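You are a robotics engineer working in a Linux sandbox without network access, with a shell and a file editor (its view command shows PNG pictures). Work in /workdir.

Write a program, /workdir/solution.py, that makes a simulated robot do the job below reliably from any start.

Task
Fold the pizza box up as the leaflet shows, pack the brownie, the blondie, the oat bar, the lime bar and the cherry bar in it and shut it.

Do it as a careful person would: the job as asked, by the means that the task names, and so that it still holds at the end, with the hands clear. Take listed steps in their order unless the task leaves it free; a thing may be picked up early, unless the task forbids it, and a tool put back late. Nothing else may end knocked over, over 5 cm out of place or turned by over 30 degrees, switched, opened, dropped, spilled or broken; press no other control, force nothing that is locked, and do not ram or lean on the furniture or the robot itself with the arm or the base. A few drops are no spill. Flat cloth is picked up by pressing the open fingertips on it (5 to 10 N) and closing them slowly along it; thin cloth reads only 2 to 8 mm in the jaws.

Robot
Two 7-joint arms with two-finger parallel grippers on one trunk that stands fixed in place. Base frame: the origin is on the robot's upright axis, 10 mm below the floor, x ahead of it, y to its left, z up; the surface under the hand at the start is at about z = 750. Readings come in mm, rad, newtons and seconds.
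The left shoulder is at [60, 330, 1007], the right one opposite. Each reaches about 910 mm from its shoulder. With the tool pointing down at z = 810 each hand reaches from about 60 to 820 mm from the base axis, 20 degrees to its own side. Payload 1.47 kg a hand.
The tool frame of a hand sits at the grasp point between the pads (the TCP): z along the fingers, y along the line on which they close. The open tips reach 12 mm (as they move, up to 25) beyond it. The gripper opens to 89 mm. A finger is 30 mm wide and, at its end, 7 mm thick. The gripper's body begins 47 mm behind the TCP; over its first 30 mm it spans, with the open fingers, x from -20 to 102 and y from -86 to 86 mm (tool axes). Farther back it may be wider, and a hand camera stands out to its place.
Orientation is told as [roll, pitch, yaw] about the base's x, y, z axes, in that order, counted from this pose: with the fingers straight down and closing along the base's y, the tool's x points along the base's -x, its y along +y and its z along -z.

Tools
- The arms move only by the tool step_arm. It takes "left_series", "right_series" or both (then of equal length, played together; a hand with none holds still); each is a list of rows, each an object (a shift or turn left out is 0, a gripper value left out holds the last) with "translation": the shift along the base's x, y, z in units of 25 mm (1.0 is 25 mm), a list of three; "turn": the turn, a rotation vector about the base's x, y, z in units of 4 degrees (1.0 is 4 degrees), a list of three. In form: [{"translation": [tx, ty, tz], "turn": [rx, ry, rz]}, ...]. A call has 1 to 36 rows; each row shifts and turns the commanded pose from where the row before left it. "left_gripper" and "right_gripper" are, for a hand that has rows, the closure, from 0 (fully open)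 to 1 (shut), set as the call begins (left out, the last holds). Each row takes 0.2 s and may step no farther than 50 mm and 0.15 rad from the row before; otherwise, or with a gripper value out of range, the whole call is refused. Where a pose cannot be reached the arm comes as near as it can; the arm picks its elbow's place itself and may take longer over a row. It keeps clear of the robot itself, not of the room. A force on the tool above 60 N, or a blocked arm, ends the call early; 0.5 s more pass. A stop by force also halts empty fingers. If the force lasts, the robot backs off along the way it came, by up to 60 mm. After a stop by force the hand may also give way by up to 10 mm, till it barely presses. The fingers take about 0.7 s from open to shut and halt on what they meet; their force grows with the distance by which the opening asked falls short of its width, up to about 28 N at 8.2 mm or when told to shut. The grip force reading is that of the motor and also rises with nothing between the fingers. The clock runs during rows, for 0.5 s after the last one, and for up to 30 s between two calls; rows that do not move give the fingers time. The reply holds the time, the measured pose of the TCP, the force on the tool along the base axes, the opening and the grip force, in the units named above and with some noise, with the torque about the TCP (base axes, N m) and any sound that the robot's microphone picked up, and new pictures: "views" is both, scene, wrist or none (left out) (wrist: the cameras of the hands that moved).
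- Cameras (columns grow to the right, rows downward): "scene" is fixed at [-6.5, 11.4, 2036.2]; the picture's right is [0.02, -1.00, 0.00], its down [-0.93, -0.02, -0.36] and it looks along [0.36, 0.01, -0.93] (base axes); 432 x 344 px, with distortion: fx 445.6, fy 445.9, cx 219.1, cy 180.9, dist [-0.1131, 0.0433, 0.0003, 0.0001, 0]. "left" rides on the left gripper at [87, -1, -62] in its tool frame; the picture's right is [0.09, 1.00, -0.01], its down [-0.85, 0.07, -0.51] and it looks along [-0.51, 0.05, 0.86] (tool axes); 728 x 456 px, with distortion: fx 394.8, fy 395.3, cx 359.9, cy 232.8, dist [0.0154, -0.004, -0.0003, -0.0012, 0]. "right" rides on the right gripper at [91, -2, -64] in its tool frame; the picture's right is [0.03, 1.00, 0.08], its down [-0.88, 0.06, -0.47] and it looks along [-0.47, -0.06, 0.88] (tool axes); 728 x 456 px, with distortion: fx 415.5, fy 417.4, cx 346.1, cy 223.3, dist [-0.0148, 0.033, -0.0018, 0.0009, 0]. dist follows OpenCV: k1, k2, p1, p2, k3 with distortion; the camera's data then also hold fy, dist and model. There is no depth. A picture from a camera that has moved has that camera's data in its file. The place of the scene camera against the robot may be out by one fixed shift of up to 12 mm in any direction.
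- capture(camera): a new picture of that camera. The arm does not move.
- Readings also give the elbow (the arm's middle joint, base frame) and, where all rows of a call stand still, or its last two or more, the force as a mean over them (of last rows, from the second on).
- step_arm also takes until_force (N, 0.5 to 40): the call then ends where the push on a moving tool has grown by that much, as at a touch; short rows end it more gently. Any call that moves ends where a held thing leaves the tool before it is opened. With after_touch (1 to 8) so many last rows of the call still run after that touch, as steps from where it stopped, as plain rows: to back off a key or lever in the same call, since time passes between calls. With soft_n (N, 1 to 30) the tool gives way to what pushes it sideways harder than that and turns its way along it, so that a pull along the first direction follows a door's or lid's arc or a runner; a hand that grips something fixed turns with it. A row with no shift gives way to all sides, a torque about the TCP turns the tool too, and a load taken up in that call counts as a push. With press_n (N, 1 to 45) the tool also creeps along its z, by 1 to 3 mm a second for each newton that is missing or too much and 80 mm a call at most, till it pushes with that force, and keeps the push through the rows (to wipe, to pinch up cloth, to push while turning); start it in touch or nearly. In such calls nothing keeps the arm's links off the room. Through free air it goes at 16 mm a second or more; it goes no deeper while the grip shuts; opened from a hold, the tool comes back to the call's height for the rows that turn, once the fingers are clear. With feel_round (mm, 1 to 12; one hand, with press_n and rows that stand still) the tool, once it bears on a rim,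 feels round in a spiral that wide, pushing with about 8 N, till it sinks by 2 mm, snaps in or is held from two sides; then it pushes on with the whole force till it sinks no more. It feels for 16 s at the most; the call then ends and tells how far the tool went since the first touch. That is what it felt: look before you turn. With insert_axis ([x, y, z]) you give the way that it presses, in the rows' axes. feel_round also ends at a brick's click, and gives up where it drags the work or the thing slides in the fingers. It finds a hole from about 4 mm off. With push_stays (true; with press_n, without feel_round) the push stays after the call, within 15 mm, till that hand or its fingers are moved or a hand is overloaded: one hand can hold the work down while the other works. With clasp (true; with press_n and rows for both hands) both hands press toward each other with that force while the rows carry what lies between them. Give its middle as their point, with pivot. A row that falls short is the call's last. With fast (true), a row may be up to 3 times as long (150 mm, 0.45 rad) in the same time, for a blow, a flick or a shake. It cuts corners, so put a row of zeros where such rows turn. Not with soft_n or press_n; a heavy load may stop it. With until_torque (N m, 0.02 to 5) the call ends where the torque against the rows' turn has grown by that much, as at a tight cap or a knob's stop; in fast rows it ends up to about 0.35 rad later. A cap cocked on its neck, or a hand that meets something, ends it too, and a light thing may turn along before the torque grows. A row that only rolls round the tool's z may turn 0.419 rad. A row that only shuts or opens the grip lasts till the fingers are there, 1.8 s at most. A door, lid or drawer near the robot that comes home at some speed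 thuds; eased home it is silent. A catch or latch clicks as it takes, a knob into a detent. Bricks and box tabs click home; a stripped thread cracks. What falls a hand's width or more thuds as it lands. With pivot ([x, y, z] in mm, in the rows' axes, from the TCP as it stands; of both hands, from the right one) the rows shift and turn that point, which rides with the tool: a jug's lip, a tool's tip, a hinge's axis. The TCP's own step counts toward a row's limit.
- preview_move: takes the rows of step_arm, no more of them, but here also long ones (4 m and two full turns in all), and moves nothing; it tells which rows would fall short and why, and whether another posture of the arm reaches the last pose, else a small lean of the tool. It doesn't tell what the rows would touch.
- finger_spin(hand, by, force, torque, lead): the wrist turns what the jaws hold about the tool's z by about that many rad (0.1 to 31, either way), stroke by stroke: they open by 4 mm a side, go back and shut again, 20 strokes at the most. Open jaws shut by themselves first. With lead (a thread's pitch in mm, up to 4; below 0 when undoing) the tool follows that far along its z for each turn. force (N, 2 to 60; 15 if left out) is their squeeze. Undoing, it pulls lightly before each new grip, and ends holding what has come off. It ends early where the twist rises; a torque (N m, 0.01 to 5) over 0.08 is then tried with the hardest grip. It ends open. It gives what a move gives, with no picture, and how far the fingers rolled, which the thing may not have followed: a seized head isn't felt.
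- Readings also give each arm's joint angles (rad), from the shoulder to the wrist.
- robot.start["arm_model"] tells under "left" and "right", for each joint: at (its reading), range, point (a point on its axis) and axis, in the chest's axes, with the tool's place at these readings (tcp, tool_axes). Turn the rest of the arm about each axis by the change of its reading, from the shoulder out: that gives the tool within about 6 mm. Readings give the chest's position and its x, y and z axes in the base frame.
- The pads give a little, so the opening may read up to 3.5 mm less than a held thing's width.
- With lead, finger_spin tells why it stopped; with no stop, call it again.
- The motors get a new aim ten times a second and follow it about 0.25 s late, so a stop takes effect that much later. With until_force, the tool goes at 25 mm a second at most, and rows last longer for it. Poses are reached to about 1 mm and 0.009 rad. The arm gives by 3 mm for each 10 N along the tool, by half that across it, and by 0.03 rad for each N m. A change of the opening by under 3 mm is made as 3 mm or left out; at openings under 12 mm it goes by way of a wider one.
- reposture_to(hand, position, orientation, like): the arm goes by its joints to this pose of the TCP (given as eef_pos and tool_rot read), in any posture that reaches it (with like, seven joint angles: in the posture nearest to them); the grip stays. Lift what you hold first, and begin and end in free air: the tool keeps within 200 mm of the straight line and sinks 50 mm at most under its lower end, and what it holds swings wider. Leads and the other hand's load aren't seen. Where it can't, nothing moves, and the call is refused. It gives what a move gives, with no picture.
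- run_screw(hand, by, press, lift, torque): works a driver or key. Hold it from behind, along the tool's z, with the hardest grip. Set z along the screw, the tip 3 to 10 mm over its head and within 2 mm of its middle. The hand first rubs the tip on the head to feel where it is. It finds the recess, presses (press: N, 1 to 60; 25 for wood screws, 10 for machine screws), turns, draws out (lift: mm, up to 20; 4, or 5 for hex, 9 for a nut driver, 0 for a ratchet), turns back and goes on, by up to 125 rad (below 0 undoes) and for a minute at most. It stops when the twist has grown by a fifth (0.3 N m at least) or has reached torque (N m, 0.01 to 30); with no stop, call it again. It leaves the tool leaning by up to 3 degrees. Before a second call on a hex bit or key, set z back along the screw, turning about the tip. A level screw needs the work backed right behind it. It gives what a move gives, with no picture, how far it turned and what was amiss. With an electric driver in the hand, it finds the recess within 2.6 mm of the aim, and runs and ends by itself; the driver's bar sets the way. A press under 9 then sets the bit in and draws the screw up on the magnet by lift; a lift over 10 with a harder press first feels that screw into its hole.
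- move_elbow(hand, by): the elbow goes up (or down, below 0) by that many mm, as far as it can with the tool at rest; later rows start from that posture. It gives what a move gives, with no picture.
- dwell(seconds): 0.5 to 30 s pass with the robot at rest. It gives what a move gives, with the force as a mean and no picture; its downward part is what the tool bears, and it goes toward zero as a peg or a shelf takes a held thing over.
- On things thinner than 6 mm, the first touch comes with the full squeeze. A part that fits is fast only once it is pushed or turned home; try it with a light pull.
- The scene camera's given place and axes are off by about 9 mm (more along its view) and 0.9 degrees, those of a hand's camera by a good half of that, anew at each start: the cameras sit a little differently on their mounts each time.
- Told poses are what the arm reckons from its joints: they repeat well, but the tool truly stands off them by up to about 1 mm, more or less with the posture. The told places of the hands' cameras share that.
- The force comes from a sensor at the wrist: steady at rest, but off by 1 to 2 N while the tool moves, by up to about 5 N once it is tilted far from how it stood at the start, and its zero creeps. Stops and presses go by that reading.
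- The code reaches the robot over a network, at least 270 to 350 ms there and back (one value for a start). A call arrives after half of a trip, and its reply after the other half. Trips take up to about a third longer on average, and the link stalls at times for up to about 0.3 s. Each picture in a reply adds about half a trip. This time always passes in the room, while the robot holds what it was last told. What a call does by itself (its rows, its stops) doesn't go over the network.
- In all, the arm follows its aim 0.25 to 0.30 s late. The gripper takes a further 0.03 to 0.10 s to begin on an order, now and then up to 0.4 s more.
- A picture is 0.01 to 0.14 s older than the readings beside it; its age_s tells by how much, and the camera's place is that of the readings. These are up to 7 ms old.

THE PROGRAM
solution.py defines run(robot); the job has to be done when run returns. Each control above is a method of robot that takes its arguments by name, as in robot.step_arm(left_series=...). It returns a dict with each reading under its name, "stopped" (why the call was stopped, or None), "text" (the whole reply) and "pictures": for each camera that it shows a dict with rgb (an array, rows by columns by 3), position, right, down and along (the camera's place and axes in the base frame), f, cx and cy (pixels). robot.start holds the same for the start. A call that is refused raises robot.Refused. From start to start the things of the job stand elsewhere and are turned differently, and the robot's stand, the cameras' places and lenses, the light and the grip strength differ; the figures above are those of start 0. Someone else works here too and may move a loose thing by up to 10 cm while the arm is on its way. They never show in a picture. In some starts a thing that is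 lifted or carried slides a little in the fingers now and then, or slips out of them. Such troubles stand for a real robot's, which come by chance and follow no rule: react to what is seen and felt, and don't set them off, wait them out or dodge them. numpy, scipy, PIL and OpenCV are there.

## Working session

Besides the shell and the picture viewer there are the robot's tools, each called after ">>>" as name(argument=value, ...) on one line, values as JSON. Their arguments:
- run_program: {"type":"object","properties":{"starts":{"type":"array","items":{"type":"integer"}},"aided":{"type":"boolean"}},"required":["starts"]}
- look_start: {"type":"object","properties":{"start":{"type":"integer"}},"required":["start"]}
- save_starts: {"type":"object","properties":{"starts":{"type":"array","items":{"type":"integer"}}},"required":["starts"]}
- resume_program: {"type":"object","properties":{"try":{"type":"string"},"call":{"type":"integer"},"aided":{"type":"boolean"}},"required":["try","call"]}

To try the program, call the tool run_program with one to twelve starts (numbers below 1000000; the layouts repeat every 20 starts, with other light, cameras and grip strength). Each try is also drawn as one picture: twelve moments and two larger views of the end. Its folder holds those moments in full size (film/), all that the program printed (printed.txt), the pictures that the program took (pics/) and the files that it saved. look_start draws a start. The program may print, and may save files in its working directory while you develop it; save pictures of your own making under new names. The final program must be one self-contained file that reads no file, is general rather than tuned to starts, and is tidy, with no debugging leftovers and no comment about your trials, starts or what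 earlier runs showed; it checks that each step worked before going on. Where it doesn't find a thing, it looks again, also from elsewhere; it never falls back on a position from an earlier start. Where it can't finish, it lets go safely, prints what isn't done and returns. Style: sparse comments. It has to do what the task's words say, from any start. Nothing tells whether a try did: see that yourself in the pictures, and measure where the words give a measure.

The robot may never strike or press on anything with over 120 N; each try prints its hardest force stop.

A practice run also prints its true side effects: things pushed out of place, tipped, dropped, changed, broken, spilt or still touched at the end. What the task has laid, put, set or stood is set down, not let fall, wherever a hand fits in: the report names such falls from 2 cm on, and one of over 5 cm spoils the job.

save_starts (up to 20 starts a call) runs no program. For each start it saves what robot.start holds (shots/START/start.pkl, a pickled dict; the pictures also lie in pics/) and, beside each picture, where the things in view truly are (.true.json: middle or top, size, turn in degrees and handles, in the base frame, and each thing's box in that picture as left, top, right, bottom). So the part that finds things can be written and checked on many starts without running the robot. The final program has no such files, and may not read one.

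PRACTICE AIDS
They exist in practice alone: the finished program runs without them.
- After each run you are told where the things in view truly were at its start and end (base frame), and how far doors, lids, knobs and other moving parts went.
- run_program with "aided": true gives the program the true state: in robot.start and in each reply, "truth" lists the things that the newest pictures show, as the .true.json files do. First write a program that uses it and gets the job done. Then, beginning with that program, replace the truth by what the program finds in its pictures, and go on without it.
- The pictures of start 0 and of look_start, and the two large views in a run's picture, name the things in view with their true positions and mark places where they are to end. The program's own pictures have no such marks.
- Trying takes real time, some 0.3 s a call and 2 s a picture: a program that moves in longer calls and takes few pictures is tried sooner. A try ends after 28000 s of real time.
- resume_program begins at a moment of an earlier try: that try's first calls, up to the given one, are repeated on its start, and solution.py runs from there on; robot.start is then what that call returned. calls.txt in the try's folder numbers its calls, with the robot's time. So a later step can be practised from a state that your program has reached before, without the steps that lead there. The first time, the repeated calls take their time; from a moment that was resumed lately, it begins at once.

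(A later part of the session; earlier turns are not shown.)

```bash
cd /workdir && cat dev/model.py dev/view.py dev/see.py
```

```text
# The box's frame: x away from the robot, y toward the lid, z up from the table. Outlines are those of the flat blank.
CARD = 3.0
SIDE_X, FLOOR_Y, EAR_Y, WALL = 86.5, 91.5, 88.0, 48.0
TOP_Y, INNER_Y, LID_Y, FLAP_Y, WING_X = -139.5, -146.2, 139.7, 313.0, 81.7


def both_halves(half):
    return half + [(-x, y) for x, y in half[::-1]]


def panels():
    """name: (parent, a point of the hinge, the way from it into the panel, outline)"""
    result = {
        'floor': (None, (0, 0), (0, 1), both_halves([(SIDE_X, -FLOOR_Y), (SIDE_X, FLOOR_Y)])),
        'front': ('floor', (0, -FLOOR_Y), (0, -1), both_halves([(88, TOP_Y), (88, -98), (SIDE_X, -FLOOR_Y)])),
        'top': ('front', (0, TOP_Y), (0, -1), both_halves([(83.5, INNER_Y), (83.5, TOP_Y)])),
        'inner': ('top', (0, INNER_Y), (0, -1),
                  both_halves([(30, -192), (32, -195), (63, -195), (65, -192), (81, -192), (83.5, INNER_Y)])),
        'back': ('floor', (0, FLOOR_Y), (0, 1), both_halves([(SIDE_X, FLOOR_Y), (SIDE_X, LID_Y)])),
        'lid': ('back', (0, LID_Y), (0, 1), both_halves([(WING_X, LID_Y), (WING_X, FLAP_Y)])),
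        'flap': ('lid', (0, FLAP_Y), (0, 1), both_halves([(76.3, FLAP_Y), (65, 351.5)]))}
    for s, at in ((-1, 'near'), (1, 'far')):
        for name, parent, hinge, way, outline in (
                ('side', 'floor', (SIDE_X, 0), (1, 0), [(SIDE_X, -EAR_Y), (134.5, -EAR_Y), (134.5, EAR_Y), (SIDE_X, EAR_Y)]),
                ('front ear', at + ' side', (0, -EAR_Y), (0, -1),
                 [(90, -147.7), (122.5, -147.7), (132.5, -128), (132.5, -EAR_Y), (90, -EAR_Y)]),
                ('back ear', at + ' side', (0, EAR_Y), (0, 1),
                 [(90, EAR_Y), (132.5, EAR_Y), (132.5, 123.2), (122.5, 143.3), (90, 143.3)]),
                ('wing', 'lid', (WING_X, 0), (1, 0),
                 [(WING_X, 146.3), (89.5, 148), (96, 152), (105.5, 161.8), (113.5, 174), (121.4, 189.5), (121.4, 290),
                  (WING_X, 305.5)])):
            result[f'{at} {name}'] = (parent, (s * hinge[0], hinge[1]), (s * way[0], way[1]),
                                      [(s * x, y) for x, y in outline[::s]])
    return result


PANELS = panels()


def rim(outline, spacing):
    """Points along a counterclockwise outline and the outward directions there."""
    points, outward = [], []
    for a, b in zip(outline, np.roll(outline, -1, 0)):
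        length = np.linalg.norm(b - a)
        count = int(round(length / spacing))
        points += [a + (b - a) * (i + 0.5) / count for i in range(count)]
        outward += [vec(b[1] - a[1], a[0] - b[0]) / length] * count
    return np.reshape(points, (-1, 2)), np.reshape(outward, (-1, 2))


@lru_cache(64)
def folded(*folds):
    """For each panel the rotation and shift from the flat blank to its place at these (panel, angle) folds."""
    folds, places = dict(folds), {None: (np.eye(3), np.zeros(3))}
    for name, (parent, hinge, way, _) in PANELS.items():
        spin, shift = places[parent]
        bend, hinge = turn(vec(way[1], -way[0], 0) * folds.get(name, 0)), vec(*hinge, CARD / 2)
        places[name] = (spin @ bend, spin @ (hinge - bend @ hinge) + shift)
    return [np.array([places[name][i] for name in PANELS]) for i in (0, 1)]


def lifted(points, z):
    points = np.asarray(points, float)
    return np.concatenate([points, np.full_like(points[..., :1], z)], -1)


def inside_tray(box, points):
    """How far points lie inside the four walls."""
    return np.min(vec(85, 82) - np.abs(box.local(points)[..., :2]), -1)


def unit(v):
    return v / np.maximum(np.linalg.norm(v, axis=-1, keepdims=True), 1e-9)


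def tint(rgb):
    return (rgb[..., 0] - rgb[..., 2]) / (rgb[..., 0] + rgb[..., 2] + 20)


def light(rgb):
    return np.log(rgb.mean(-1) + 15)


def cake(rgb):
    """High for all that is dark or has a strong warm colour, low for marble and steel."""
    return rgb[..., :2].max(-1) - 2 * rgb[..., 2]


def sample(image, uv):
    if not uv.size:
        return np.zeros(uv.shape[:-1] + image.shape[2:])
    uv = np.float32(uv)
    return cv2.remap(image, uv[..., 0], uv[..., 1], cv2.INTER_LINEAR, borderMode=cv2.BORDER_REPLICATE)


def edges(image, uv, normals, reach):
    """Where the image drops most along each normal, within reach pixels, and by how much."""
    steps = np.linspace(-1, 1, 41) * reach[:, None]
    gap = np.maximum(1, reach / 15)[:, None]
    inner, outer = (sample(image, uv[:, None] + normals[:, None] * (steps + d)[..., None]) for d in (-gap, gap))
    best = (np.arange(len(uv)), np.argmax(inner - outer, 1))
    return uv + normals * steps[best][:, None], (inner - outer)[best] * (best[1] % 40 > 0)


def robot_balls(reading, camera):
    """Balls [x, y, z, radius] that cover the arms."""
    balls = []
    for hand in HANDS:
        axes = Rotation.from_euler('xyz', reading[hand + '_tool_rot']).as_matrix() @ DOWN
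        opening = reading[hand + '_opening']
        parts = [(0, s * (opening / 2 + out), tip_reach(opening) - back, radius) for s in (-1, 1)
                 for out, back, radius in ((0, 6, 18), (2, 25, 19), (5, 45, 22), (10, 65, 26))]
        if hand != camera:
            parts += [(0, 0, -85, 60), (50, 0, -80, 30), (95, 0, -75, 40), (0, 0, -150, 60), (0, 0, -230, 80)]
        parts = np.array(parts)
        balls += list(np.c_[parts[:, :3] @ axes.T + reading[hand + '_eef_pos'], parts[:, 3]])
        if camera == 'scene':
            balls += list(np.linspace(balls[-1] + vec(0, 0, 60, 0), vec(*reading[hand + '_elbow'], 80), 6))
    return np.array(balls)


class View:
    def __init__(self, camera, reading, mount, tray=None):
        self.camera, self.picture, self.tray = camera, reading['pictures'][camera], tray
        self.rgb = cv2.GaussianBlur(np.asarray(self.picture['rgb'], np.float32), (0, 0), 0.6)
        self.warmth = self.rgb @ np.float32([1, 0, -0.8])
        self.balls = robot_balls(reading, camera)
        self.correct(mount)

    def correct(self, mount):
        """Applies the shift and turn by which the camera sits off its given place."""
        axes = np.array([self.picture[k] for k in ('right', 'down', 'along')])
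        self.position, self.axes = self.picture['position'] + mount[:3] @ axes, turn(mount[3:]) @ axes

    def project(self, points):
        p = self.picture
        d = (points - self.position) @ self.axes.T
        x, y = (np.clip(d[..., i] / np.maximum(d[..., 2], 5), -50, 50) for i in (0, 1))
        k1, k2, p1, p2, k3 = p['dist']
        r = np.minimum(x * x + y * y, 1.5)
        s = 1 + r * (k1 + r * (k2 + r * k3)) + 2 * (p1 * y + p2 * x) * (r < 1.5)
        return np.stack([p['f'] * (x * s + p2 * r) + p['cx'], p['fy'] * (y * s + p1 * r) + p['cy']], -1)

    def scale(self, points):
        """Pixels per mm."""
        return self.picture['f'] / np.maximum((points - self.position) @ self.axes[2], 5)

    def shows(self, points):
        uv = self.project(points)
        seen = np.all((uv > 4) & (uv < vec(*self.warmth.shape[::-1]) - 5), -1)
        rays, distance = unit(points - self.position), np.linalg.norm(points - self.position, axis=-1)
        for ball in self.balls:
            centre = ball[:3] - self.position
            along = rays @ centre
            seen &= (along < 0) | (along > distance) | (centre @ centre - along ** 2 > ball[3] ** 2)
        if self.tray:
            at_rim = points + rays * (self.tray.origin[2] + WALL + CARD - points[..., 2:]) / rays[..., 2:]
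            seen &= (inside_tray(self.tray, points) > 0) == (inside_tray(self.tray, at_rim) > 0)
        return seen


class Outline:
    """The edges of the box that stand against the background in one view."""

    def __init__(self, view, frame, folds, spacing=5.0):
        self.view = view
        self.mask = np.zeros(view.warmth.shape, np.uint8)
        parts = []
        for i, (spin, shift, panel) in enumerate(zip(*folded(*folds.items()), PANELS.values())):
            eye = (frame.local(view.position) - shift) @ spin
            face = CARD * (eye[2] > CARD / 2)
            corners = view.project(frame.world(lifted(panel[3], face) @ spin.T + shift))
            cv2.fillPoly(self.mask, [np.int32(corners * 8)], 255, shift=3)
            points, outward = rim(np.array(panel[3], float), spacing)
            rim_shows = (np.sum((eye[:2] - points) * outward, 1) > 0) & (outward @ spin[2, :2] > 0.6)
            parts.append(np.c_[points, np.where(rim_shows, CARD - face, face), lifted(outward, 0), np.full(len(points), i)])
        parts = np.vstack(parts)
        self.flat, self.panel = parts[:, :3], parts[:, 6].astype(int)
        points = self.points(frame, folds)
        uv = view.project(points)
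        out, along = (view.project(self.points(frame, folds, d)) - uv for d in (parts[:, 3:6], np.cross((0, 0, 1), parts[:, 3:6])))
        normals = unit(along[:, ::-1] * (1, -1))
        width = np.sum(out * normals, 1)
        self.normals = normals * np.sign(width)[:, None]
        covered = sample(self.mask, uv[:, None] + self.normals[:, None] * vec(2.5, 4)[:, None]).max(1) > 64
        glare = sample(view.rgb, uv[:, None] - 3 * self.normals[:, None])[:, 0, 2] > 235
        self.keep(view.shows(points) & ~covered & ~glare & (np.abs(width) > 0.15 * view.scale(points)))

    def keep(self, which):
        self.flat, self.panel, self.normals = self.flat[which], self.panel[which], self.normals[which]

    def points(self, frame, folds, off=0.0):
        spins, shifts = folded(*folds.items())
        return frame.world(np.einsum('nij,nj->ni', spins[self.panel], self.flat + off) + shifts[self.panel])

    def measure(self, frame, folds, reach):
        points = self.points(frame, folds)
        self.found, strength = edges(self.view.warmth, self.view.project(points), self.normals,
                                     np.maximum(2.5, reach * self.view.scale(points)))
        self.sharp = strength > 12

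    def misses(self, frame, folds):
        return np.sum((self.view.project(self.points(frame, folds)) - self.found) * self.normals, 1)


CELL = 4.0
TABLE = np.stack(np.meshgrid(np.arange(100, 950, CELL), np.arange(-800, 800, CELL), indexing='ij'), -1)
STATES = {
    'front': (('front', 'top', 'inner'), [(0, 0, 0), *product((0, 15, 30, 45), (3, 40), (20, 65)), (90, 75, 105), (90, 90, 90)]),
    'back': (('back', 'lid'), [*product(range(0, 46, 3), (0, 8)), *product((54, 88), range(10, 95, 6))])}


def from_above(views, z, measure):
    """The mean over the views of measure(colours), taken on the table's cells at height z."""
    points, total, count = lifted(TABLE, z), 0.0, 0
    for view in views:
        seen = view.shows(points)
        total, count = total + measure(sample(view.rgb, view.project(points))) * seen, count + seen
    return np.float32(total / np.maximum(count, 1))


def slopes(image, blur):
    return np.array(np.gradient(cv2.GaussianBlur(image, (0, 0), blur))) * 2.5 * blur


def stamp(polygons, frame, size=231):
    """Polygons of a frame, drawn about its origin in cells of the table."""
    image = np.zeros((size, size), np.float32)
    for polygon in polygons:
        cells = np.asarray(polygon)[:, :2] @ frame.axes[:2, :2].T / CELL + size // 2
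        cv2.fillPoly(image, [np.int32(cells[:, ::-1] * 8)], 1.0, shift=3)
    return image


def search(views, z, feature, polygons, mirror=1, blur=1.5, allowed=True):
    """The frame in which the polygons' joint outline lies best on steps of the feature."""
    field = from_above(views, z, lambda rgb: np.tanh(slopes(feature(rgb), 1.0)))
    options = []
    for yaw in np.arange(-90, 90, 2.0):
        kernel = slopes(stamp(polygons, Frame(0, 0, 0, yaw, mirror)), blur)
        score = allowed * sum(cv2.filter2D(f, -1, k, borderType=cv2.BORDER_CONSTANT) for f, k in zip(field, kernel))
        options.append((score.max(), *TABLE.reshape(-1, 2)[score.argmax()], z, yaw))
    return Frame(*max(options)[1:], mirror)


def box_polygons(folds):
    return [lifted(panel[3], CARD) @ spin.T + shift for spin, shift, panel in zip(*folded(*folds.items()), PANELS.values())]


def guess_box(views, z, mirror, folds, allowed=True):
    polygons = box_polygons(folds)
    frame = search(views, z + np.median(np.vstack(polygons)[:, 2]), lambda rgb: 6 * tint(rgb), polygons, mirror, 2.5, allowed)
    frame.origin[2] = z
    return frame


def fit_box(views, frame, folds, free=(), reach=12.0, mounts=None, level=False, fixed=False):
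    """Fits the box's place and its free fold angles to the views; also the cameras' mounts and the table's level, if
    asked. Returns the frame, the folds and the outlines, with the points marked that lie on an edge."""
    cameras = sorted(mounts or ())

    def unpack(x):
        for i, camera in enumerate(cameras):
            mounts[camera] = x[4 + len(free) + 6 * i:][:6]
        for view in views if mounts else ():
            view.correct(mounts[view.camera])
        return Frame(*x[:4], frame.mirror), {**folds, **dict(zip(free, x[4:]))}

    def residuals(x, scale):
        state = unpack(x)
        misses = np.concatenate([o.misses(*state)[o.sharp] for o in outlines])
        return np.r_[misses / np.hypot(misses, scale), (x - prior) / spread]

    prior = np.r_[frame.origin, frame.yaw, [folds.get(name, 0) for name in free], np.zeros(6 * len(cameras))]
    spread = np.r_[100, 100, 40 if level else 0.01, 40, [100] * len(free), [10, 10, 10, 1, 1, 1] * len(cameras)]
    if fixed:
        spread[:4] = 0.01
    x = np.concatenate([prior[:4 + len(free)]] + [mounts[camera] for camera in cameras])
    for span in (reach, reach, reach * 0.6, reach * 0.3, 2.0):
        state = unpack(x)
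        outlines = [Outline(view, *state) for view in views]
        for outline in outlines:
            outline.measure(*state, span)
        x = least_squares(residuals, x, args=(span * 0.5,), method='lm', ftol=1e-4).x
    state = unpack(x)
    for outline in outlines:
        outline.matched = outline.sharp & (np.abs(outline.misses(*state)) < 2)
    return *state, outlines


def agreement(outlines):
    return sum(o.matched.sum() for o in outlines) / (sum(len(o.matched) for o in outlines) + 10)


def evidence(views, frame, folds):
    """How many more points of the box's outline lie on an edge than off one."""
    outlines = [Outline(view, frame, folds) for view in views]
    for outline in outlines:
        outline.measure(frame, folds, 3.0)
    return sum(2 * o.sharp.sum() - len(o.sharp) for o in outlines)


def likeliest(views, frame, folds, name):
    """The folds, with that state of the named panel which the views bear out best."""
    def merit(option):
        return evidence(views, frame, {**folds, **option}) - sum(abs(v - folds.get(k, 0)) for k, v in option.items()) / 25

    names, states = STATES.get(name, ([name], product(range(0, 111, 10))))
    return {**folds, **max([{}] + [dict(zip(names, state)) for state in states], key=merit)}


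def track_box(views, frame, folds, names):
    """Fits the box and the named folds near frame, or farther off if it fits badly. Returns the agreement too."""
    def refit(box, state):
        for _ in range(2 if names else 1):
            for name in names:
                state = likeliest(views, box, state, name)
            box, state, outlines = fit_box(views, box, state, names + ('lid',) * ('back' in names))
        return box, state, agreement(outlines)

    near = refit(frame, folds)
    if near[2] > 0.62:
        return near
    guess = guess_box(views, frame.origin[2], frame.mirror, folds, np.linalg.norm(TABLE - frame.origin[:2], axis=-1) < 170)
    far = refit(fit_box(views, guess, folds, reach=25)[0], folds)
    return far if far[2] > max(0.5, near[2] + 0.08) else near


def contrast_across(views, start, end, across):
    """The step in brightness that most of a line shows; plain card has next to none."""
    points = np.linspace(start, end, 12)[:, None] + np.linspace(-1, 1, 25)[:, None] * across
    steps = [np.ptp(light(sample(view.rgb, view.project(points))), axis=1) * view.shows(points).all(1) for view in views]
    return np.percentile(np.max(steps, 0), 30)
```

```bash
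cd /workdir && cat dev/scene.py dev/main.py
```

```text
CAMERAS = HANDS + ('scene',)
SIGN = {'left': 1, 'right': -1}


def apart(a, b):
    """How far the box's corners lie from each other in two frames."""
    corners = lifted(rectangle(-135, 135, -190, 350), 0)
    return np.linalg.norm(a.world(corners) - b.world(corners), axis=1).max()


class Scene:
    """Finds the box and what stands round it, and keeps track of its place and folds."""

    def __init__(self, robot):
        self.robot, self.arms = robot, Arms(robot)
        self.mounts = {camera: np.zeros(6) for camera in CAMERAS}
        self.cameras, self.folds = CAMERAS, dict.fromkeys(PANELS, 0)
        self.box = self.slab = self.leaflet = self.goal = None
        self.front, self.rear, self.springy = 'right', 'left', ()

    def look(self, cameras=None, tray=None):
        return [View(camera, {**self.arms.last, **self.robot.capture(camera=camera)}, self.mounts[camera], tray)
                for camera in cameras or self.cameras]

    def withdraw(self):
        """Lets go and backs off the way the fingers point, the hand that holds the box down last."""
        a = self.arms
        for hand in sorted(HANDS, key=lambda h: a.force(h)[2]):
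            here, opening = a.measured(hand), a.opening(hand)
            clear = here - np.r_[axes_of(here)[:, 2] * np.clip(900 - here[2], 0, 130), 0, 0, 0]
            with suppress(Failure):
                a.move(hand, here, opening=opening + 8 if opening > 10 else None, step=10)
            with suppress(Failure):
                a.move(hand, clear, vec(*clear[:2], max(clear[2], 1020), *clear[3:]), step=15)

    def overview(self, attempt):
        a, (x, y) = self.arms, ((450, 0), (440, -110), (450, 110))[attempt % 3] if attempt else (330, 0)
        poses = {hand: vec(x, y + 170 * s, 1100, 12, 0, 0) for hand, s in SIGN.items()}
        if attempt:
            with suppress(Failure):
                a.both(poses)
        for hand in HANDS:
            a.reposture(hand, poses[hand])
        a.both(poses, openings=dict.fromkeys(HANDS, 0))

    def recover(self, attempt):
        self.withdraw()
        if self.goal:
            self.overview(attempt)
            self.locate(*self.springy)

    def find_blank(self, views):
        fits = []
        for mirror in (1, -1):
            mounts = {hand: np.zeros(6) for hand in HANDS}
            for view in views:
                view.correct(mounts[view.camera])
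            fits.append(fit_box(views, guess_box(views, 742, mirror, {}), {}, reach=25, mounts=mounts, level=True))
        frame, _, outlines = max(fits, key=lambda fit: agreement(fit[2]))
        if agreement(outlines) < 0.65:
            raise Failure('the flat box is not to be seen')
        self.box = frame
        self.front, self.rear = HANDS[::-frame.mirror]

    def feel_table(self):
        a, F, levels = self.arms, self.box, []
        for hand, y, yaw in ((self.front, -20, -270), (self.rear, 240, 270)):
            a.move(hand, F.pose((0, y, 150), yaw), F.pose((0, y, 30), yaw), step=25)
            if not a.move(hand, F.pose((0, y, -15), yaw), step=1.5, touch=True, until_force=3):
                raise Failure('the table is not where it was seen')
            levels.append(a.tip(hand)[2] - CARD + 0.3)
            a.move(hand, F.pose((0, y, 150), yaw))
        if np.ptp(levels) > 3:
            raise Failure('the hands felt the table at different heights')
        F.origin[2] = a.level = np.mean(levels)

    def survey(self, attempt):
        """Views the blank from four sides, which also shows how the cameras sit, and feels the table's height."""
        a = self.arms
        self.overview(attempt)
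        *views, fixed = self.look(CAMERAS)
        self.find_blank(views)
        x, y = np.clip(self.box.world((0, 80, 0))[:2], (380, -100), (520, 100))
        for dx, dy, z, lean_x, lean_y, yaw in ((0, 200, 1060, 0, 8, 90), (50, 150, 1020, -8, 0, 180), (0, 200, 930, 0, 0, 270)):
            a.both({hand: vec(x + dx, y + dy * s, z, lean_x, lean_y * s, yaw * s) for hand, s in SIGN.items()})
            views += self.look(HANDS)
        mounts = {hand: np.zeros(6) for hand in HANDS}
        self.box, _, outlines = fit_box(views, self.box, {}, reach=20, mounts=mounts, level=True)
        if min(agreement(outlines[:2]), agreement(outlines[-2:])) < 0.65:
            raise Failure('the box moved while it was viewed')
        self.feel_table()
        self.box = fit_box(views, self.box, {}, reach=8, mounts=mounts)[0]
        self.mounts.update(mounts)
        self.cameras = CAMERAS if self.align(fixed) else HANDS
        views = views[:6] + [fixed] * ('scene' in self.cameras)
        self.slab = find_slab(views, self.box)
        if self.slab.quality < 0.4:
            raise Failure('the slab is not to be seen')
        edge, self.leaflet = near_edge(views, self.box), leaflet_foot(views, self.slab)
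        self.goal = work_place(self.box, edge, clutter(views, self.box, self.slab, edge),
                               [a.shoulder(self.front), a.shoulder(self.rear)])

    def align(self, view):
        """Finds how the fixed camera sits from where it sees the blank."""
        view.correct(np.zeros(6))
        middle = (0, 80, 0)
        seen = guess_box([view], self.box.origin[2], self.box.mirror, {}).world(middle)
        for shift in (np.zeros(3), view.axes @ (self.box.world(middle) - seen)):
            mounts = {view.camera: np.r_[shift, 0, 0, 0]}
            if agreement(fit_box([view], self.box, {}, reach=30, mounts=mounts, fixed=True)[2]) > 0.75:
                self.mounts.update(mounts)
                return True
        return False

    def locate(self, *names):
        """Looks where the box lies now and how the named panels stand."""
        views = self.look()
        box, folds, self.match = track_box(views, self.box, self.folds, names)
        if self.match < 0.3:
            raise Failure('the box is not to be seen')
        self.box, self.folds = box, folds
        return views

    def approach(self, station, *names):
        """Takes hands to the poses that station gives, again if the box turns out to lie elsewhere."""
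        for _ in range(4):
            poses = station()
            self.arms.both(poses)
            views = self.locate(*names)
            if all(np.linalg.norm(pose[:3] - poses[hand][:3]) < 8 for hand, pose in station().items()):
                return views
        raise Failure('the box does not lie still')

    def expect(self, names, least, most=180):
        for name in names:
            if not least <= self.folds[name] <= most:
                raise Failure(f'the {name} stands at {self.folds[name]:.0f} degrees')


STEPS = [('find the box', 'survey'), ('crease the sides', 'crease_sides'), ('fold the sides up', 'fold_sides'),
         ('fold the ears in', 'fold_ears'), ('fold the front wall up', 'crease_front'), ('lock the inner wall', 'lock_front'),
         ('crease the wings', 'crease_wings'), ('fold the back wall up', 'raise_back'),
         ('fold the flap in', 'fold_flap'), ('fold the wings in', 'fold_wings'),
         *[(f'pack bar {i + 1}', 'pack_bar') for i in range(BARS)], ('shut the lid', 'shut_lid')]
ATTEMPTS = 5


def carry_out(job, title, step):
    for attempt in range(ATTEMPTS):
        try:
            if attempt:
                job.recover(attempt)
            job.make_room()
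            getattr(job, step)(attempt)
            return True
        except (Failure, job.robot.Refused) as error:
            print(f'{title}: {error}')
    return False


def run(robot):
    job = Job(robot)
    for i, (title, step) in enumerate(STEPS):
        if not carry_out(job, title, step):
            job.withdraw()
            print('Not done:', ', '.join(title for title, _ in STEPS[i:]))
            return
    print('The box is folded, packed and shut.')
```

```bash
cd /workdir && sed -n 1,270p dev/fold.py
```

```text
SIDES = (('near', -1), ('far', 1))
CREASED, UPRIGHT = 7, 60
ROLL_X = -50


def both_of(part):
    return [f'{at} {part}' for at, _ in SIDES]


def on_lid(back, fold, along, depth):
    """y and z of a point so far along the lid and inward from it, at these angles of the back wall and the lid."""
    c, s = cosd(back + fold), sind(back + fold)
    return vec(FLOOR_Y, CARD / 2) + (LID_Y - FLOOR_Y) * vec(cosd(back), sind(back)) + along * vec(c, s) + depth * vec(-s, c)


class Finger:
    """Poses for a shut hand that works with its fingers' narrow side, on a line out from a hinge of the box."""

    def __init__(self, job, hand, hinge, out, yaw, length=0.0, aside=(0, 0)):
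        self.job, self.hand, self.length, self.yaw = job, hand, length, yaw
        self.hinge, self.out, self.aside = vec(*hinge), vec(*out), vec(*aside)

    def at(self, distance, z, lean=0.0, push=(0, 0)):
        """The tip's inner edge so far out from the hinge; push is the force inward and downward."""
        box = self.job.box
        pose = box.pose((*(self.hinge + self.out * distance), z), self.yaw, self.out * lean + self.aside, -15 * self.out)
        give = self.give(push)
        return pose - give * 34 / max(34, np.linalg.norm(give[:3]))

    def give(self, push):
        return self.job.arms.give(self.hand, self.job.box.axes @ vec(*self.out * push[0], push[1]))

    def beside(self, z):
        return self.at(self.length + 5, z)

    def on_edge(self, angle, force, down=0.0):
        """Presses the panel's cut edge toward the hinge, so that friction carries it up to this angle."""
        c, s, lift = cosd(angle), sind(angle), 5 * min(1, angle / 9)
        return self.at(self.length * c + 1.5 * s, 1.5 + self.length * s - 1.5 * c, -2,
                       (force * c + lift * s, force * s - lift * c + down))

    def on_face(self, angle, down=0.0):
        """Pushes the raised panel from outside."""
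        c, s, radius = cosd(angle), sind(angle), self.length - 9.5
        if angle >= 90:
            return self.at(radius * c, 1.5 + radius * s, min((angle - 90) / 5, 8), (0, down))
        below, lean, push = (np.interp(angle, (12, 30, 50, 80), v) for v in ((7, 9, 12, 12), (3, 8, 6, 0), (12, 10, 5, 4)))
        return self.at(self.length * c + 1.5 * s, np.clip(self.length * s - below, 2.5, radius), lean, (push, 0))

    def sweep(self, start, end):
        return [self.on_face(t) for t in (12, 20, 30, 40, 50, 60, *range(75, 180, 15)) if start <= t <= end]

    def push(self):
        """The force with which the hand pushes inward and downward."""
        force = self.job.arms.force(self.hand) @ self.job.box.axes
        return vec(force[:2] @ self.out, force[2])


class Folding(Scene):
    def across(self, x, y, length=0.0):
        return Finger(self, self.front, (-x, y), (-1, 0), 0, length), Finger(self, self.rear, (x, y), (1, 0), 180, length)

    def from_front(self, y, length=0.0, x=0.0):
        return Finger(self, self.front, (x, y), (0, -1), -270, length)

    def from_rear(self, y, length=0.0, x=0.0):
        return Finger(self, self.rear, (x, y), (0, 1), 270, length)

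    def together(self, fingers, poses, **options):
        paths = {finger.hand: poses(finger) for finger in fingers}
        return self.arms.both(*[dict(zip(paths, station)) for station in zip(*paths.values())], **options)

    def hover(self, fingers, *names, z=90):
        self.approach(lambda: {finger.hand: finger.beside(z) for finger in fingers}, *names)

    def inspect(self, *names):
        return self.approach(lambda: self.stations((0, -110, 130, -270), (0, 130, 130, 270)), *names)

    def lower(self, *fingers):
        """Brings the fingertips down beside the panels' edges."""
        self.together(fingers, lambda finger: [finger.beside(70), finger.beside(42)], step=20)
        self.together(fingers, lambda finger: [finger.beside(7)], until_force=6)
        self.arms.settle(*[finger.hand for finger in fingers])

    def press(self, finger, force, lean=10):
        z = CARD + 30 * sind(lean)
        self.arms.move(finger.hand, finger.at(0, 90, lean), finger.at(0, 60, lean))
        self.arms.move(finger.hand, finger.at(0, z + 7, lean), step=12)
        self.arms.move(finger.hand, finger.at(0, z, lean, (0, 0.7 * force)), step=5)
        self.arms.bear(finger.hand, force)
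        self.pin(finger.hand)

    def pin(self, hand):
        self.anchor = hand, self.box.local(self.arms.tip(hand))

    def follow(self):
        """Shifts the box's frame by as much as the finger that holds it down has been pushed aside."""
        hand, spot = self.anchor
        self.box.origin[:2] += (self.arms.tip(hand) - self.box.world(spot))[:2]

    def pry(self, panels, angle, force, holder=None):
        """Lifts flat panels by their edges and eases them back to where they rest, high enough for a finger to get under."""
        def station(t, share, down=0):
            poses = {panel.hand: panel.on_edge(t, share * force, down) for panel in panels}
            return {**poses, holder.hand: rest - holder.give((share * force / 2, 0))} if holder else poses

        a = self.arms
        self.lower(*panels)
        self.together(panels, lambda panel: [panel.at(panel.length + 4, -1, -2), panel.on_edge(0, 0, 3), panel.on_edge(0, 5, 3)], step=4)
        rest, top = (a.aim[holder.hand], 0.9) if holder else (None, 0.7)
        a.both(station(0, 1, 3), step=4)
        self.note('loaded')
        a.both(*[station(t, np.interp(t, (14, 32), (1, top))) for t in [*np.linspace(0, angle, 15), angle, angle]],
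               *[station(k * angle, top * np.interp(k, (0.4, 0.8), (0.45, 1))) for k in np.linspace(1, 0.4, 8)],
               station(0.36 * angle, 0), step=10)
        self.note('pry')
        self.together(panels, lambda panel: [panel.beside(8)], step=4)
        if holder:
            self.follow()
        self.note('released')

    def crease(self, part, x, y, length, angle, force):
        """Squeezes two flat panels up against each other. One that is folded already only backs the other."""
        names, pair = both_of(part), self.across(x, y, length)
        self.hover(pair, *names)
        bends = [self.folds[name] for name in names]
        if min(bends) > CREASED + 3:
            return
        for panel, bend in zip(pair, bends):
            if bend > UPRIGHT:
                panel.length = 2
            elif bend > CREASED + 3:
                self.arms.move(panel.hand, *[panel.at(length - 22, z) for z in (70, 2, 2, 2, 70)], step=8)
        self.pry(pair, angle, min(force, *(33 / np.linalg.norm(panel.give((1, 0))[:3]) for panel in pair)))
        self.lift(*HANDS)
        self.hover(pair, *names)
        self.expect(names, CREASED)

    def fold_over(self, panel, holder, most, force):
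        """Folds a raised panel far over and lets the crease set, since it springs back nearly half way."""
        a = self.arms
        a.both({holder.hand: holder.at(0, 120, 10), panel.hand: panel.at(panel.length + 7, 120, 3)})
        self.press(holder, 42)
        self.lower(panel)
        a.move(panel.hand, panel.at(panel.length + 7, 2.5, 3), step=3)
        a.move(panel.hand, *panel.sweep(12, most - 5), panel.on_face(most, force), step=8)
        self.robot.dwell(seconds=3.5)
        self.note('flat')
        a.move(panel.hand, *panel.sweep(60, most - 5)[::-1], panel.at(30, 75), step=15)
        self.lift(*HANDS, z=120)

    def lift(self, *hands, z=90):
        a = self.arms
        here = {hand: a.measured(hand) for hand in hands}
        a.both(here, {hand: here[hand] + vec(0, 0, max(0, z - self.box.local(a.tip(hand))[2]), 0, 0, 0) for hand in hands})
        a.settle(*hands)

    def stations(self, front, rear):
        return {self.front: self.box.pose(front[:3], front[3]), self.rear: self.box.pose(rear[:3], rear[3])}

    def regroup(self, front, rear):
        """Goes to high stations and raises the elbows, which wander as the hands move."""
        a, poses = self.arms, self.stations(front, rear)
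        a.both(poses, openings=dict.fromkeys(HANDS, 0))
        for hand in HANDS:
            if abs(a.last[hand + '_joint angles'][2]) > 0.1:
                a.reposture(hand, poses[hand])

    def glide(self, hold):
        """Moves the hands, in the poses that hold gives, along with the box to its goal."""
        start, frames, path = self.box, [], []
        for k in np.linspace(0, 1, int(apart(start, self.goal) / 20) + 2):
            self.box = Frame(*(start.origin + k * (self.goal.origin - start.origin)),
                             start.yaw + k * (self.goal.yaw - start.yaw), start.mirror)
            frames.append(self.box)
            path.append(hold())
        if self.arms.both(*path, touch=True, until_force=14):
            self.box = frames[np.argmin([np.linalg.norm(poses[self.front] - self.arms.aim[self.front]) for poses in path])]

    def slide_by_ends(self):
        ends = (Finger(self, self.front, (0, -192), (0, -1), -90), Finger(self, self.rear, (0, 351.5), (0, 1), 90))
        self.regroup((0, -90, 170, -90), (0, 250, 170, 90))
        self.hover(ends)
        self.lower(*ends)
        self.together(ends, lambda end: [end.at(4, 0.4, -2), end.at(0, 0.4, -2, (5, 0))], step=3)
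        self.glide(lambda: {end.hand: end.at(0, 0.4, -2, (5, 0)) for end in ends})
        self.together(ends, lambda end: [end.at(4, 1), end.at(5, 30)], step=8)
        self.hover(ends)

    def slide_by_wall(self):
        def hold(z=25):
            return {self.front: self.box.pose((-SIDE_X, -20, z), -270)}

        a = self.arms
        self.approach(lambda: {**hold(130), self.rear: self.box.pose((40, 170, 170), 270)})
        a.both(hold(62), openings={self.front: 30})
        a.both(hold(), until_force=5)
        a.grip(self.front, 0)
        self.glide(hold)
        a.grip(self.front, 30)
        a.both(hold(130))
        a.grip(self.front, 0)
        self.locate()

    def make_room(self):
        """Slides the box to where there is room to fold it, whenever it lies elsewhere."""
        for _ in range(3):
            if not self.goal or self.folds['lid'] > 45 or apart(self.box, self.goal) < 14:
                return
            if self.front_is_flat():
                self.slide_by_ends()
            else:
                self.slide_by_wall()
        if apart(self.box, self.goal) > 40:
            raise Failure('the box does not follow the fingers')

    def front_is_flat(self):
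        return self.folds['front'] + self.folds['inner'] < 12

    def crease_sides(self, attempt):
        self.springy = both_of('side')
        self.regroup((-120, -110, 150, 0), (120, 170, 150, 180))
        self.crease('side', SIDE_X, 0, WALL, 42, 40)

    def fold_sides(self, attempt):
        names, sides = both_of('side'), self.across(SIDE_X, 0, WALL)
        self.crease_sides(attempt)
        for (at, _), side, holder in zip(SIDES, sides, self.across(35, 0)[::-1]):
            self.fold_over(side, holder, 163, 27)
            self.folds.update({f'{at} side': 93, f'{at} front ear': -43, f'{at} back ear': -43})
        self.hover(sides, *names, z=120)
        self.expect(names, UPRIGHT)
        self.folds.update(dict.fromkeys(names, 93))

    def turn_ear(self, hand, end, s):
        def pose(angle, z=9):
            normal = vec(s * cosd(angle), end * sind(angle))
            p = vec(s * SIDE_X, end * EAR_Y) + 40 * vec(-s * sind(angle), end * cosd(angle))
            return self.box.pose((*(p + 16.5 * normal), z), end * np.clip(90 + s * (angle - 90), 12, 225))

        a = self.arms
        a.move(hand, pose(-70, 75))
        a.move(hand, pose(-70, 20), step=14)
        a.move(hand, pose(-50, 16), *[pose(t) for t in range(-30, 166, 15)], *[pose(172)] * 9)
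        self.note('ear flat')
        a.move(hand, *[pose(t) for t in range(165, 74, -15)], pose(70, 75))

    def fold_ears(self, attempt):
        self.regroup((-130, -120, 130, -180), (60, 200, 130, 270))
        self.locate()
        for hand, holder, end, part in ((self.front, self.from_rear(65), -1, 'front ear'),
                                        (self.rear, self.from_front(-65), 1, 'back ear')):
            self.lift(hand)
            self.arms.move(hand, self.box.pose((-100, 170 * end, 90), 225 * end))
            self.press(holder, 40)
            for at, s in SIDES:
                self.turn_ear(hand, end, s)
                self.folds[f'{at} {part}'] = 95
        self.lift(self.front)
        self.regroup((0, -110, 130, -270), (0, 130, 130, 270))
        views, F = self.inspect()[:2], self.box
        for s, end in product((-1, 1), repeat=2):
            if contrast_across(views, F.world((45 * s, 86 * end, 45)), F.world((62 * s, 87 * end, 47)), 8 * F.axes[:, 1]) < 0.12:
                raise Failure('an ear is not folded in')

    def square_sides(self):
        for _, s in SIDES[::-1]:
            self.arms.move(self.front, *[self.box.pose((s * x, -60, z), -270, off=(-6 * s, 0)) for x, z in (
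```

```bash
cd /workdir && sed -n 271,500p dev/fold.py
```

```text
                (108, 75), (108, 34), (92, 34), (86, 34), (86, 34), (100, 34), (100, 75))], step=20)
        self.folds.update(dict.fromkeys(both_of('side'), 92))

    def crease_front(self, attempt):
        """Creases the front wall by swinging the inner wall up."""
        a, hand, self.springy = self.arms, self.front, ['front']
        inner, wall, holder = self.from_front(TOP_Y, 53), self.from_front(-FLOOR_Y), self.from_rear(35)
        self.regroup((0, -110, 130, -270), (0, 130, 130, 270))
        if self.folds['front'] < 25:
            self.press(holder, 48)
            self.square_sides()
            self.hover([inner], z=100)
            self.pin(holder.hand)
            if self.front_is_flat():
                self.pry([inner], 44, 21, holder)
            arc = [wall.at(92 * cosd(t), 87 * sind(t), min(4 + t, 15)) for t in (4, 10, 16, 22, *range(30, 101, 10))]
            a.move(hand, wall.at(107, 5, 8), step=10)
            a.move(hand, *arc, *arc[-1:] * 8, step=10)
            self.note('raised')
            a.move(hand, *arc[:3:-1], step=15)
            self.lift(*HANDS, z=130)
            self.folds.update(front=44, top=2, inner=18)
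        self.inspect('front')
        self.expect(['front'], 25)

    def stand_front(self, wall):
        """Stands the front wall up with a finger below its top, and feels where it stops."""
        a = self.arms
        a.move(wall.hand, wall.at(90, 35, 20), wall.at(75, 20, 22), wall.at(45, 20, 22), step=12)
        a.move(wall.hand, *[wall.at(42 * cosd(t) + sind(t), 43 * sind(t), min(22, 50 - t / 2), (4, 0)) for t in range(40, 91, 10)],
               wall.at(1, 43, 5, (11, 0)), step=6)
        self.note('raised')
        self.box.origin += self.box.axes[:, 1] * (self.box.local(a.tip(wall.hand))[1] + 106.8)
        self.pin(self.rear)
        a.move(wall.hand, wall.at(1, 43, 5, (4, 0)))
        self.follow()
        self.note('raised')

    def roll_inner_wall(self):
        """Bends the wall's top over, takes the inner wall down to the floor and holds its foot over the slots."""
        a, hand = self.arms, self.front
        outside, inside = (Finger(self, hand, (ROLL_X, 0), (0, s), -270) for s in (-1, 1))
        a.move(hand, outside.at(93, 63, 2), outside.at(88, 65, 0, (3, 2)), step=5)
        self.note('over')
        a.move(hand, outside.at(84, 64, 0, (9, 7)), outside.at(79.5, 61, 0, (7, 10)), outside.at(76, 56, 0, (3, 14)), step=2)
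        self.note('over')
        a.move(hand, inside.at(-80, 55, 0, (-3, 8)), inside.at(-62, 54, 0, (0, 5)), step=5)
        self.note('over')
        a.move(hand, *[inside.at(y, z, 0, (0, 6)) for y, z in ((-63, 45), (-66, 37))], step=3)
        self.note('over')
        a.move(hand, *[inside.at(y, z, 0, (0, 3)) for y, z in ((-68, 30), (-65, 20), (-62, 8))],
               inside.at(-58, 3, -2, (0, 3)), step=3)
        self.note('low')
        a.move(hand, inside.at(-66, 3, -1, (6, 0)), inside.at(-69, 3.5, -1, (10, 0)), inside.at(-80, 4, -1), step=1.5)
        gaps = [np.inf]
        for _ in range(10):
            self.follow()
            gaps.append(self.box.local(a.tip(hand))[1] + 68.3)
            self.note('home')
            if gaps[-1] < 3 and gaps[-2] - gaps[-1] < 1:
                break
            a.move(hand, inside.at(gaps[-1] - 85, 4, -1, (min(42, inside.push()[0] + 5), 0)), step=1.5)
        self.pin(hand)
        a.move(hand, inside.at(gaps[-1] - 83.3, CARD, -1, (9, 35)), step=3)
        self.note('home')

    def lock_front(self, attempt):
        a = self.arms
        wall, holder = self.from_front(-FLOOR_Y, x=ROLL_X), self.from_rear(35, x=ROLL_X)
        top = Finger(self, self.rear, (56, -111), (0, 1), 270, aside=(10, 0))
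        self.approach(lambda: {self.front: wall.at(90, 120), self.rear: holder.at(0, 120)}, 'front')
        if self.folds['front'] < 80:
            self.press(holder, 48)
            self.stand_front(wall)
            self.roll_inner_wall()
            self.lift(self.rear)
            self.follow()
        a.move(self.rear, top.at(130, 100, 18), top.at(0, 85, 18), step=20)
        a.settle(self.rear)
        a.move(self.rear, top.at(0, 63, 18), top.at(0, 61, 18, (0, 35)), step=3)
        self.note('latched')
        a.bear(self.rear, 45)
        self.note('latched')
        off = np.r_[self.box.axes @ (0, 7, 4), 0, 0, 0]
        a.move(self.front, a.measured(self.front), *[a.measured(self.front) + off] * 4, step=5)
        self.note('latched')
        a.move(self.rear, top.at(0, 63, 18), top.at(0, 85, 18), top.at(130, 120, 18), step=12)
        a.move(self.front, a.aim[self.front] + 2 * off)
        self.lift(self.front, z=120)
        self.folds.update(front=90, top=90, inner=90)
        self.inspect('front')
        self.expect(['front'], 80)
        self.folds.update(front=90, top=90, inner=90)

    def lid_height(self):
        return on_lid(self.folds['back'], self.folds['lid'], 212, 0)[1]

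    def lift_by_wing(self):
        """Lifts the lid by the end of a creased wing, so that a finger fits under it afterwards."""
        a, back = self.arms, Finger(self, self.rear, (108, FLOOR_Y), (0, 1), 270, 210, (4, 0))
        self.lower(back)
        a.move(self.rear, back.at(213, 1.5, 3), back.at(204, 2, 4), back.at(201, 6, 12), back.at(198, 11, 20),
               back.at(195, 17, 22), step=2)
        arc = [back.at(195 * cosd(t), 180 * sind(t), 22) for t in (10, 20, 30, 42)]
        a.move(self.rear, *arc, *arc[-1:] * 7, step=10)
        self.note('wing up')
        a.move(self.rear, *arc[::-1], back.at(230, 25, 22), back.at(280, 70, 10), step=15)
        self.folds.update(back=8)

    def crease_wings(self, attempt):
        self.springy = ['back']
        self.regroup((-140, 40, 150, 0), (140, 280, 150, 180))
        self.crease('wing', WING_X, 240, 40, 38, 34)

    def raise_back(self, attempt):
        """Stands the back wall up, which creases it, and lays the lid open again."""
        a, back, holder = self.arms, self.from_rear(FLOOR_Y, 280), self.from_front(-30, x=25)
        flat = not attempt or self.lid_height() < 25
        if flat and attempt:
            self.crease_wings(attempt)
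        self.regroup((-100, 0, 130, -90), (110, 320, 130, 270))
        self.approach(lambda: self.stations((25, -50, 90, -270), (108, 322, 90, 270)))
        self.press(holder, 42, 6)
        if flat:
            self.lift_by_wing()
        self.hover([back], 'back', z=120)
        if self.lid_height() < 20:
            raise Failure('the lid lies too flat to get under it')
        arc = [back.at(250 * cosd(t), 238 * sind(t), 22) for t in (4, 8, 13, *range(20, 111, 10))]
        a.move(self.rear, back.at(280, 50, 22))
        a.move(self.rear, back.at(275, 17, 22), *arc[:3], step=6)
        a.move(self.rear, *arc[3:], step=15)
        self.note('back')
        a.move(self.rear, *arc[:4:-1], back.at(280, 150, 10), step=25)
        a.move(self.rear, back.at(280, 250), back.at(140, 250))
        a.move(self.rear, *[back.at(215 * cosd(t) - 30, 7 + 215 * sind(t), 8) for t in (55, 45, 35, 25, 15, *[8] * 12)], step=20)
        self.note('lid down')
        a.move(self.rear, back.at(170, 130, 8), step=15)
        self.lift(self.front, z=110)
        self.folds.update(back=8)

    def fold_flap(self, attempt):
        """Presses the lid down so that the flap lands on a leaning finger, which then folds it over."""
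        a, flap, holder = self.arms, self.from_rear(FLAP_Y, 39), self.from_front(208)
        self.approach(lambda: {self.rear: flap.at(55, 130), self.front: holder.at(10, 130, 10)}, 'back')
        a.move(self.rear, flap.at(60, 60, 22))
        a.move(self.rear, flap.at(50, 20, 22), flap.at(32, 13, 22), step=8)
        self.note('die')
        a.move(self.front, holder.at(5, 60, 10), holder.at(0, 20, 10), step=8)
        a.move(self.front, holder.at(0, 8.2, 10, (0, 34)), step=3)
        a.bear(self.front, 44)
        self.note('stamped')
        a.move(self.rear, *flap.sweep(30, 90), flap.on_face(98), step=8)
        self.robot.dwell(seconds=2)
        self.note('flap')
        a.move(self.rear, *flap.sweep(50, 90)[::-1], flap.at(35, 75), step=15)
        self.lift(self.rear, z=140)
        self.lift(self.front, z=140)
        self.folds.update(flap=54)
        self.regroup((-140, 100, 140, 0), (140, 280, 140, 180))
        self.hover(self.across(WING_X, 240, 40), 'back', 'flap', z=120)
        self.expect(['flap'], 35)

    def fold_wings(self, attempt):
        names, wings = both_of('wing'), self.across(WING_X, 240, 40)
        if attempt:
            self.regroup((-140, 100, 140, 0), (140, 280, 140, 180))
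            self.hover(wings, 'back', z=120)
        for name, wing, holder in zip(names, wings, self.across(32, 240)[::-1]):
            self.fold_over(wing, holder, 170, 10)
            self.folds[name] = 101
        self.hover(wings, 'back', *names, z=140)
        self.expect(names, UPRIGHT)
        self.folds.update(dict.fromkeys(names, 101))
        self.regroup((-100, -20, 150, -90), (60, 200, 150, 240))
        self.inspect('back')

    def swing_lid(self):
        """One hand swings the lid over and stands on its hinge, the other tucks the flap in, whose spring keeps it shut."""
        a, lid, guide = self.arms, self.from_rear(0), self.from_front(0)

        def behind(back, fold, radius=156):
            lean = np.interp(back + fold, (90, 150), (22, 10))
            along = max(back + fold, 90 - lean)
            return lid.at(*(on_lid(back, fold, radius + 18, -1.5) - 18 * vec(cosd(along), sind(along))), lean)

        def on_top(gape, radius, lean, force):
            return lid.at(*on_lid(90, 90 - gape, radius, -1.5), lean, (2, force))

        self.regroup((-100, -60, 200, -90), (130, 240, 200, 200))
        self.regroup((0, -110, 150, -270), (0, 360, 150, 270))
        self.approach(lambda: {self.front: guide.at(84, 110, 20), self.rear: lid.at(350, 120)}, 'back')
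        a.move(self.front, guide.at(84, 60, 20), step=15)
        a.settle(self.front)
        a.move(self.front, guide.at(84, 54.5, 20, (0, 25)), step=4)
        a.move(self.rear, lid.at(350, 50, 22))
        a.move(self.rear, lid.at(335, 15, 22), lid.at(304, 15, 22), lid.at(298, 35, 22), step=6)
        self.note('under')
        a.move(self.rear, behind(22, 0), behind(30, 6), *[behind(b, 12) for b in (40, 50, 60, 70, 80, 89)], behind(90, 22),
               *[behind(90, t, 60 / sind(t)) for t in (25, 30, 40, 50)], step=15)
        self.note('lid 50')
        a.move(self.front, guide.at(84, 57, 20), guide.at(98, 56, 20), guide.at(96, 30, 20), guide.at(93, 30, 20), step=8)
        a.move(self.rear, on_top(32, 65, 10, 2), on_top(28, 40, 15, 4), on_top(24, 22, 18, 7), on_top(18, 22, 18, 30), step=4)
        a.bear(self.rear, 40)
        self.note('ridge')
        a.move(self.front, guide.at(120, 35, 15), guide.at(120, 68, 2), step=12)
        a.move(self.front, guide.at(104, 70, 2), guide.at(92, 61, 2, (3, 0)), step=4)
        self.note('half')
        a.move(self.front, guide.at(80, 55, 2, (4, 0)), step=4)
        self.note('in')
        shift = a.aim[self.rear] - on_top(18, 22, 18, 0)
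        a.move(self.rear, *[on_top(t, 22, t, 0) + shift for t in (15, 12, 9, 6)])
        self.note('gape 6')
        a.move(self.front, guide.at(100, 62, 2), guide.at(130, 90, 2), step=10)
        self.note('away')
        a.move(self.rear, *[on_top(t, 22, t, 0) + shift for t in (3, 0, -3, -6)])
        self.robot.dwell(seconds=4)
        self.note('home')
        a.move(self.rear, on_top(-3, 22, -6, 10), on_top(0, 22, -6, 0), lid.at(70, 70), step=3)
        self.note('off')
        self.folds.update(back=88, lid=94)
        self.lift(*HANDS, z=250)

    def shut_lid(self, attempt):
        if self.folds['lid'] < 83:
            self.swing_lid()
        self.approach(lambda: self.stations((-80, -150, 200, 0), (80, 130, 250, 180)), 'back')
        self.expect(['back', 'lid'], 83)
```

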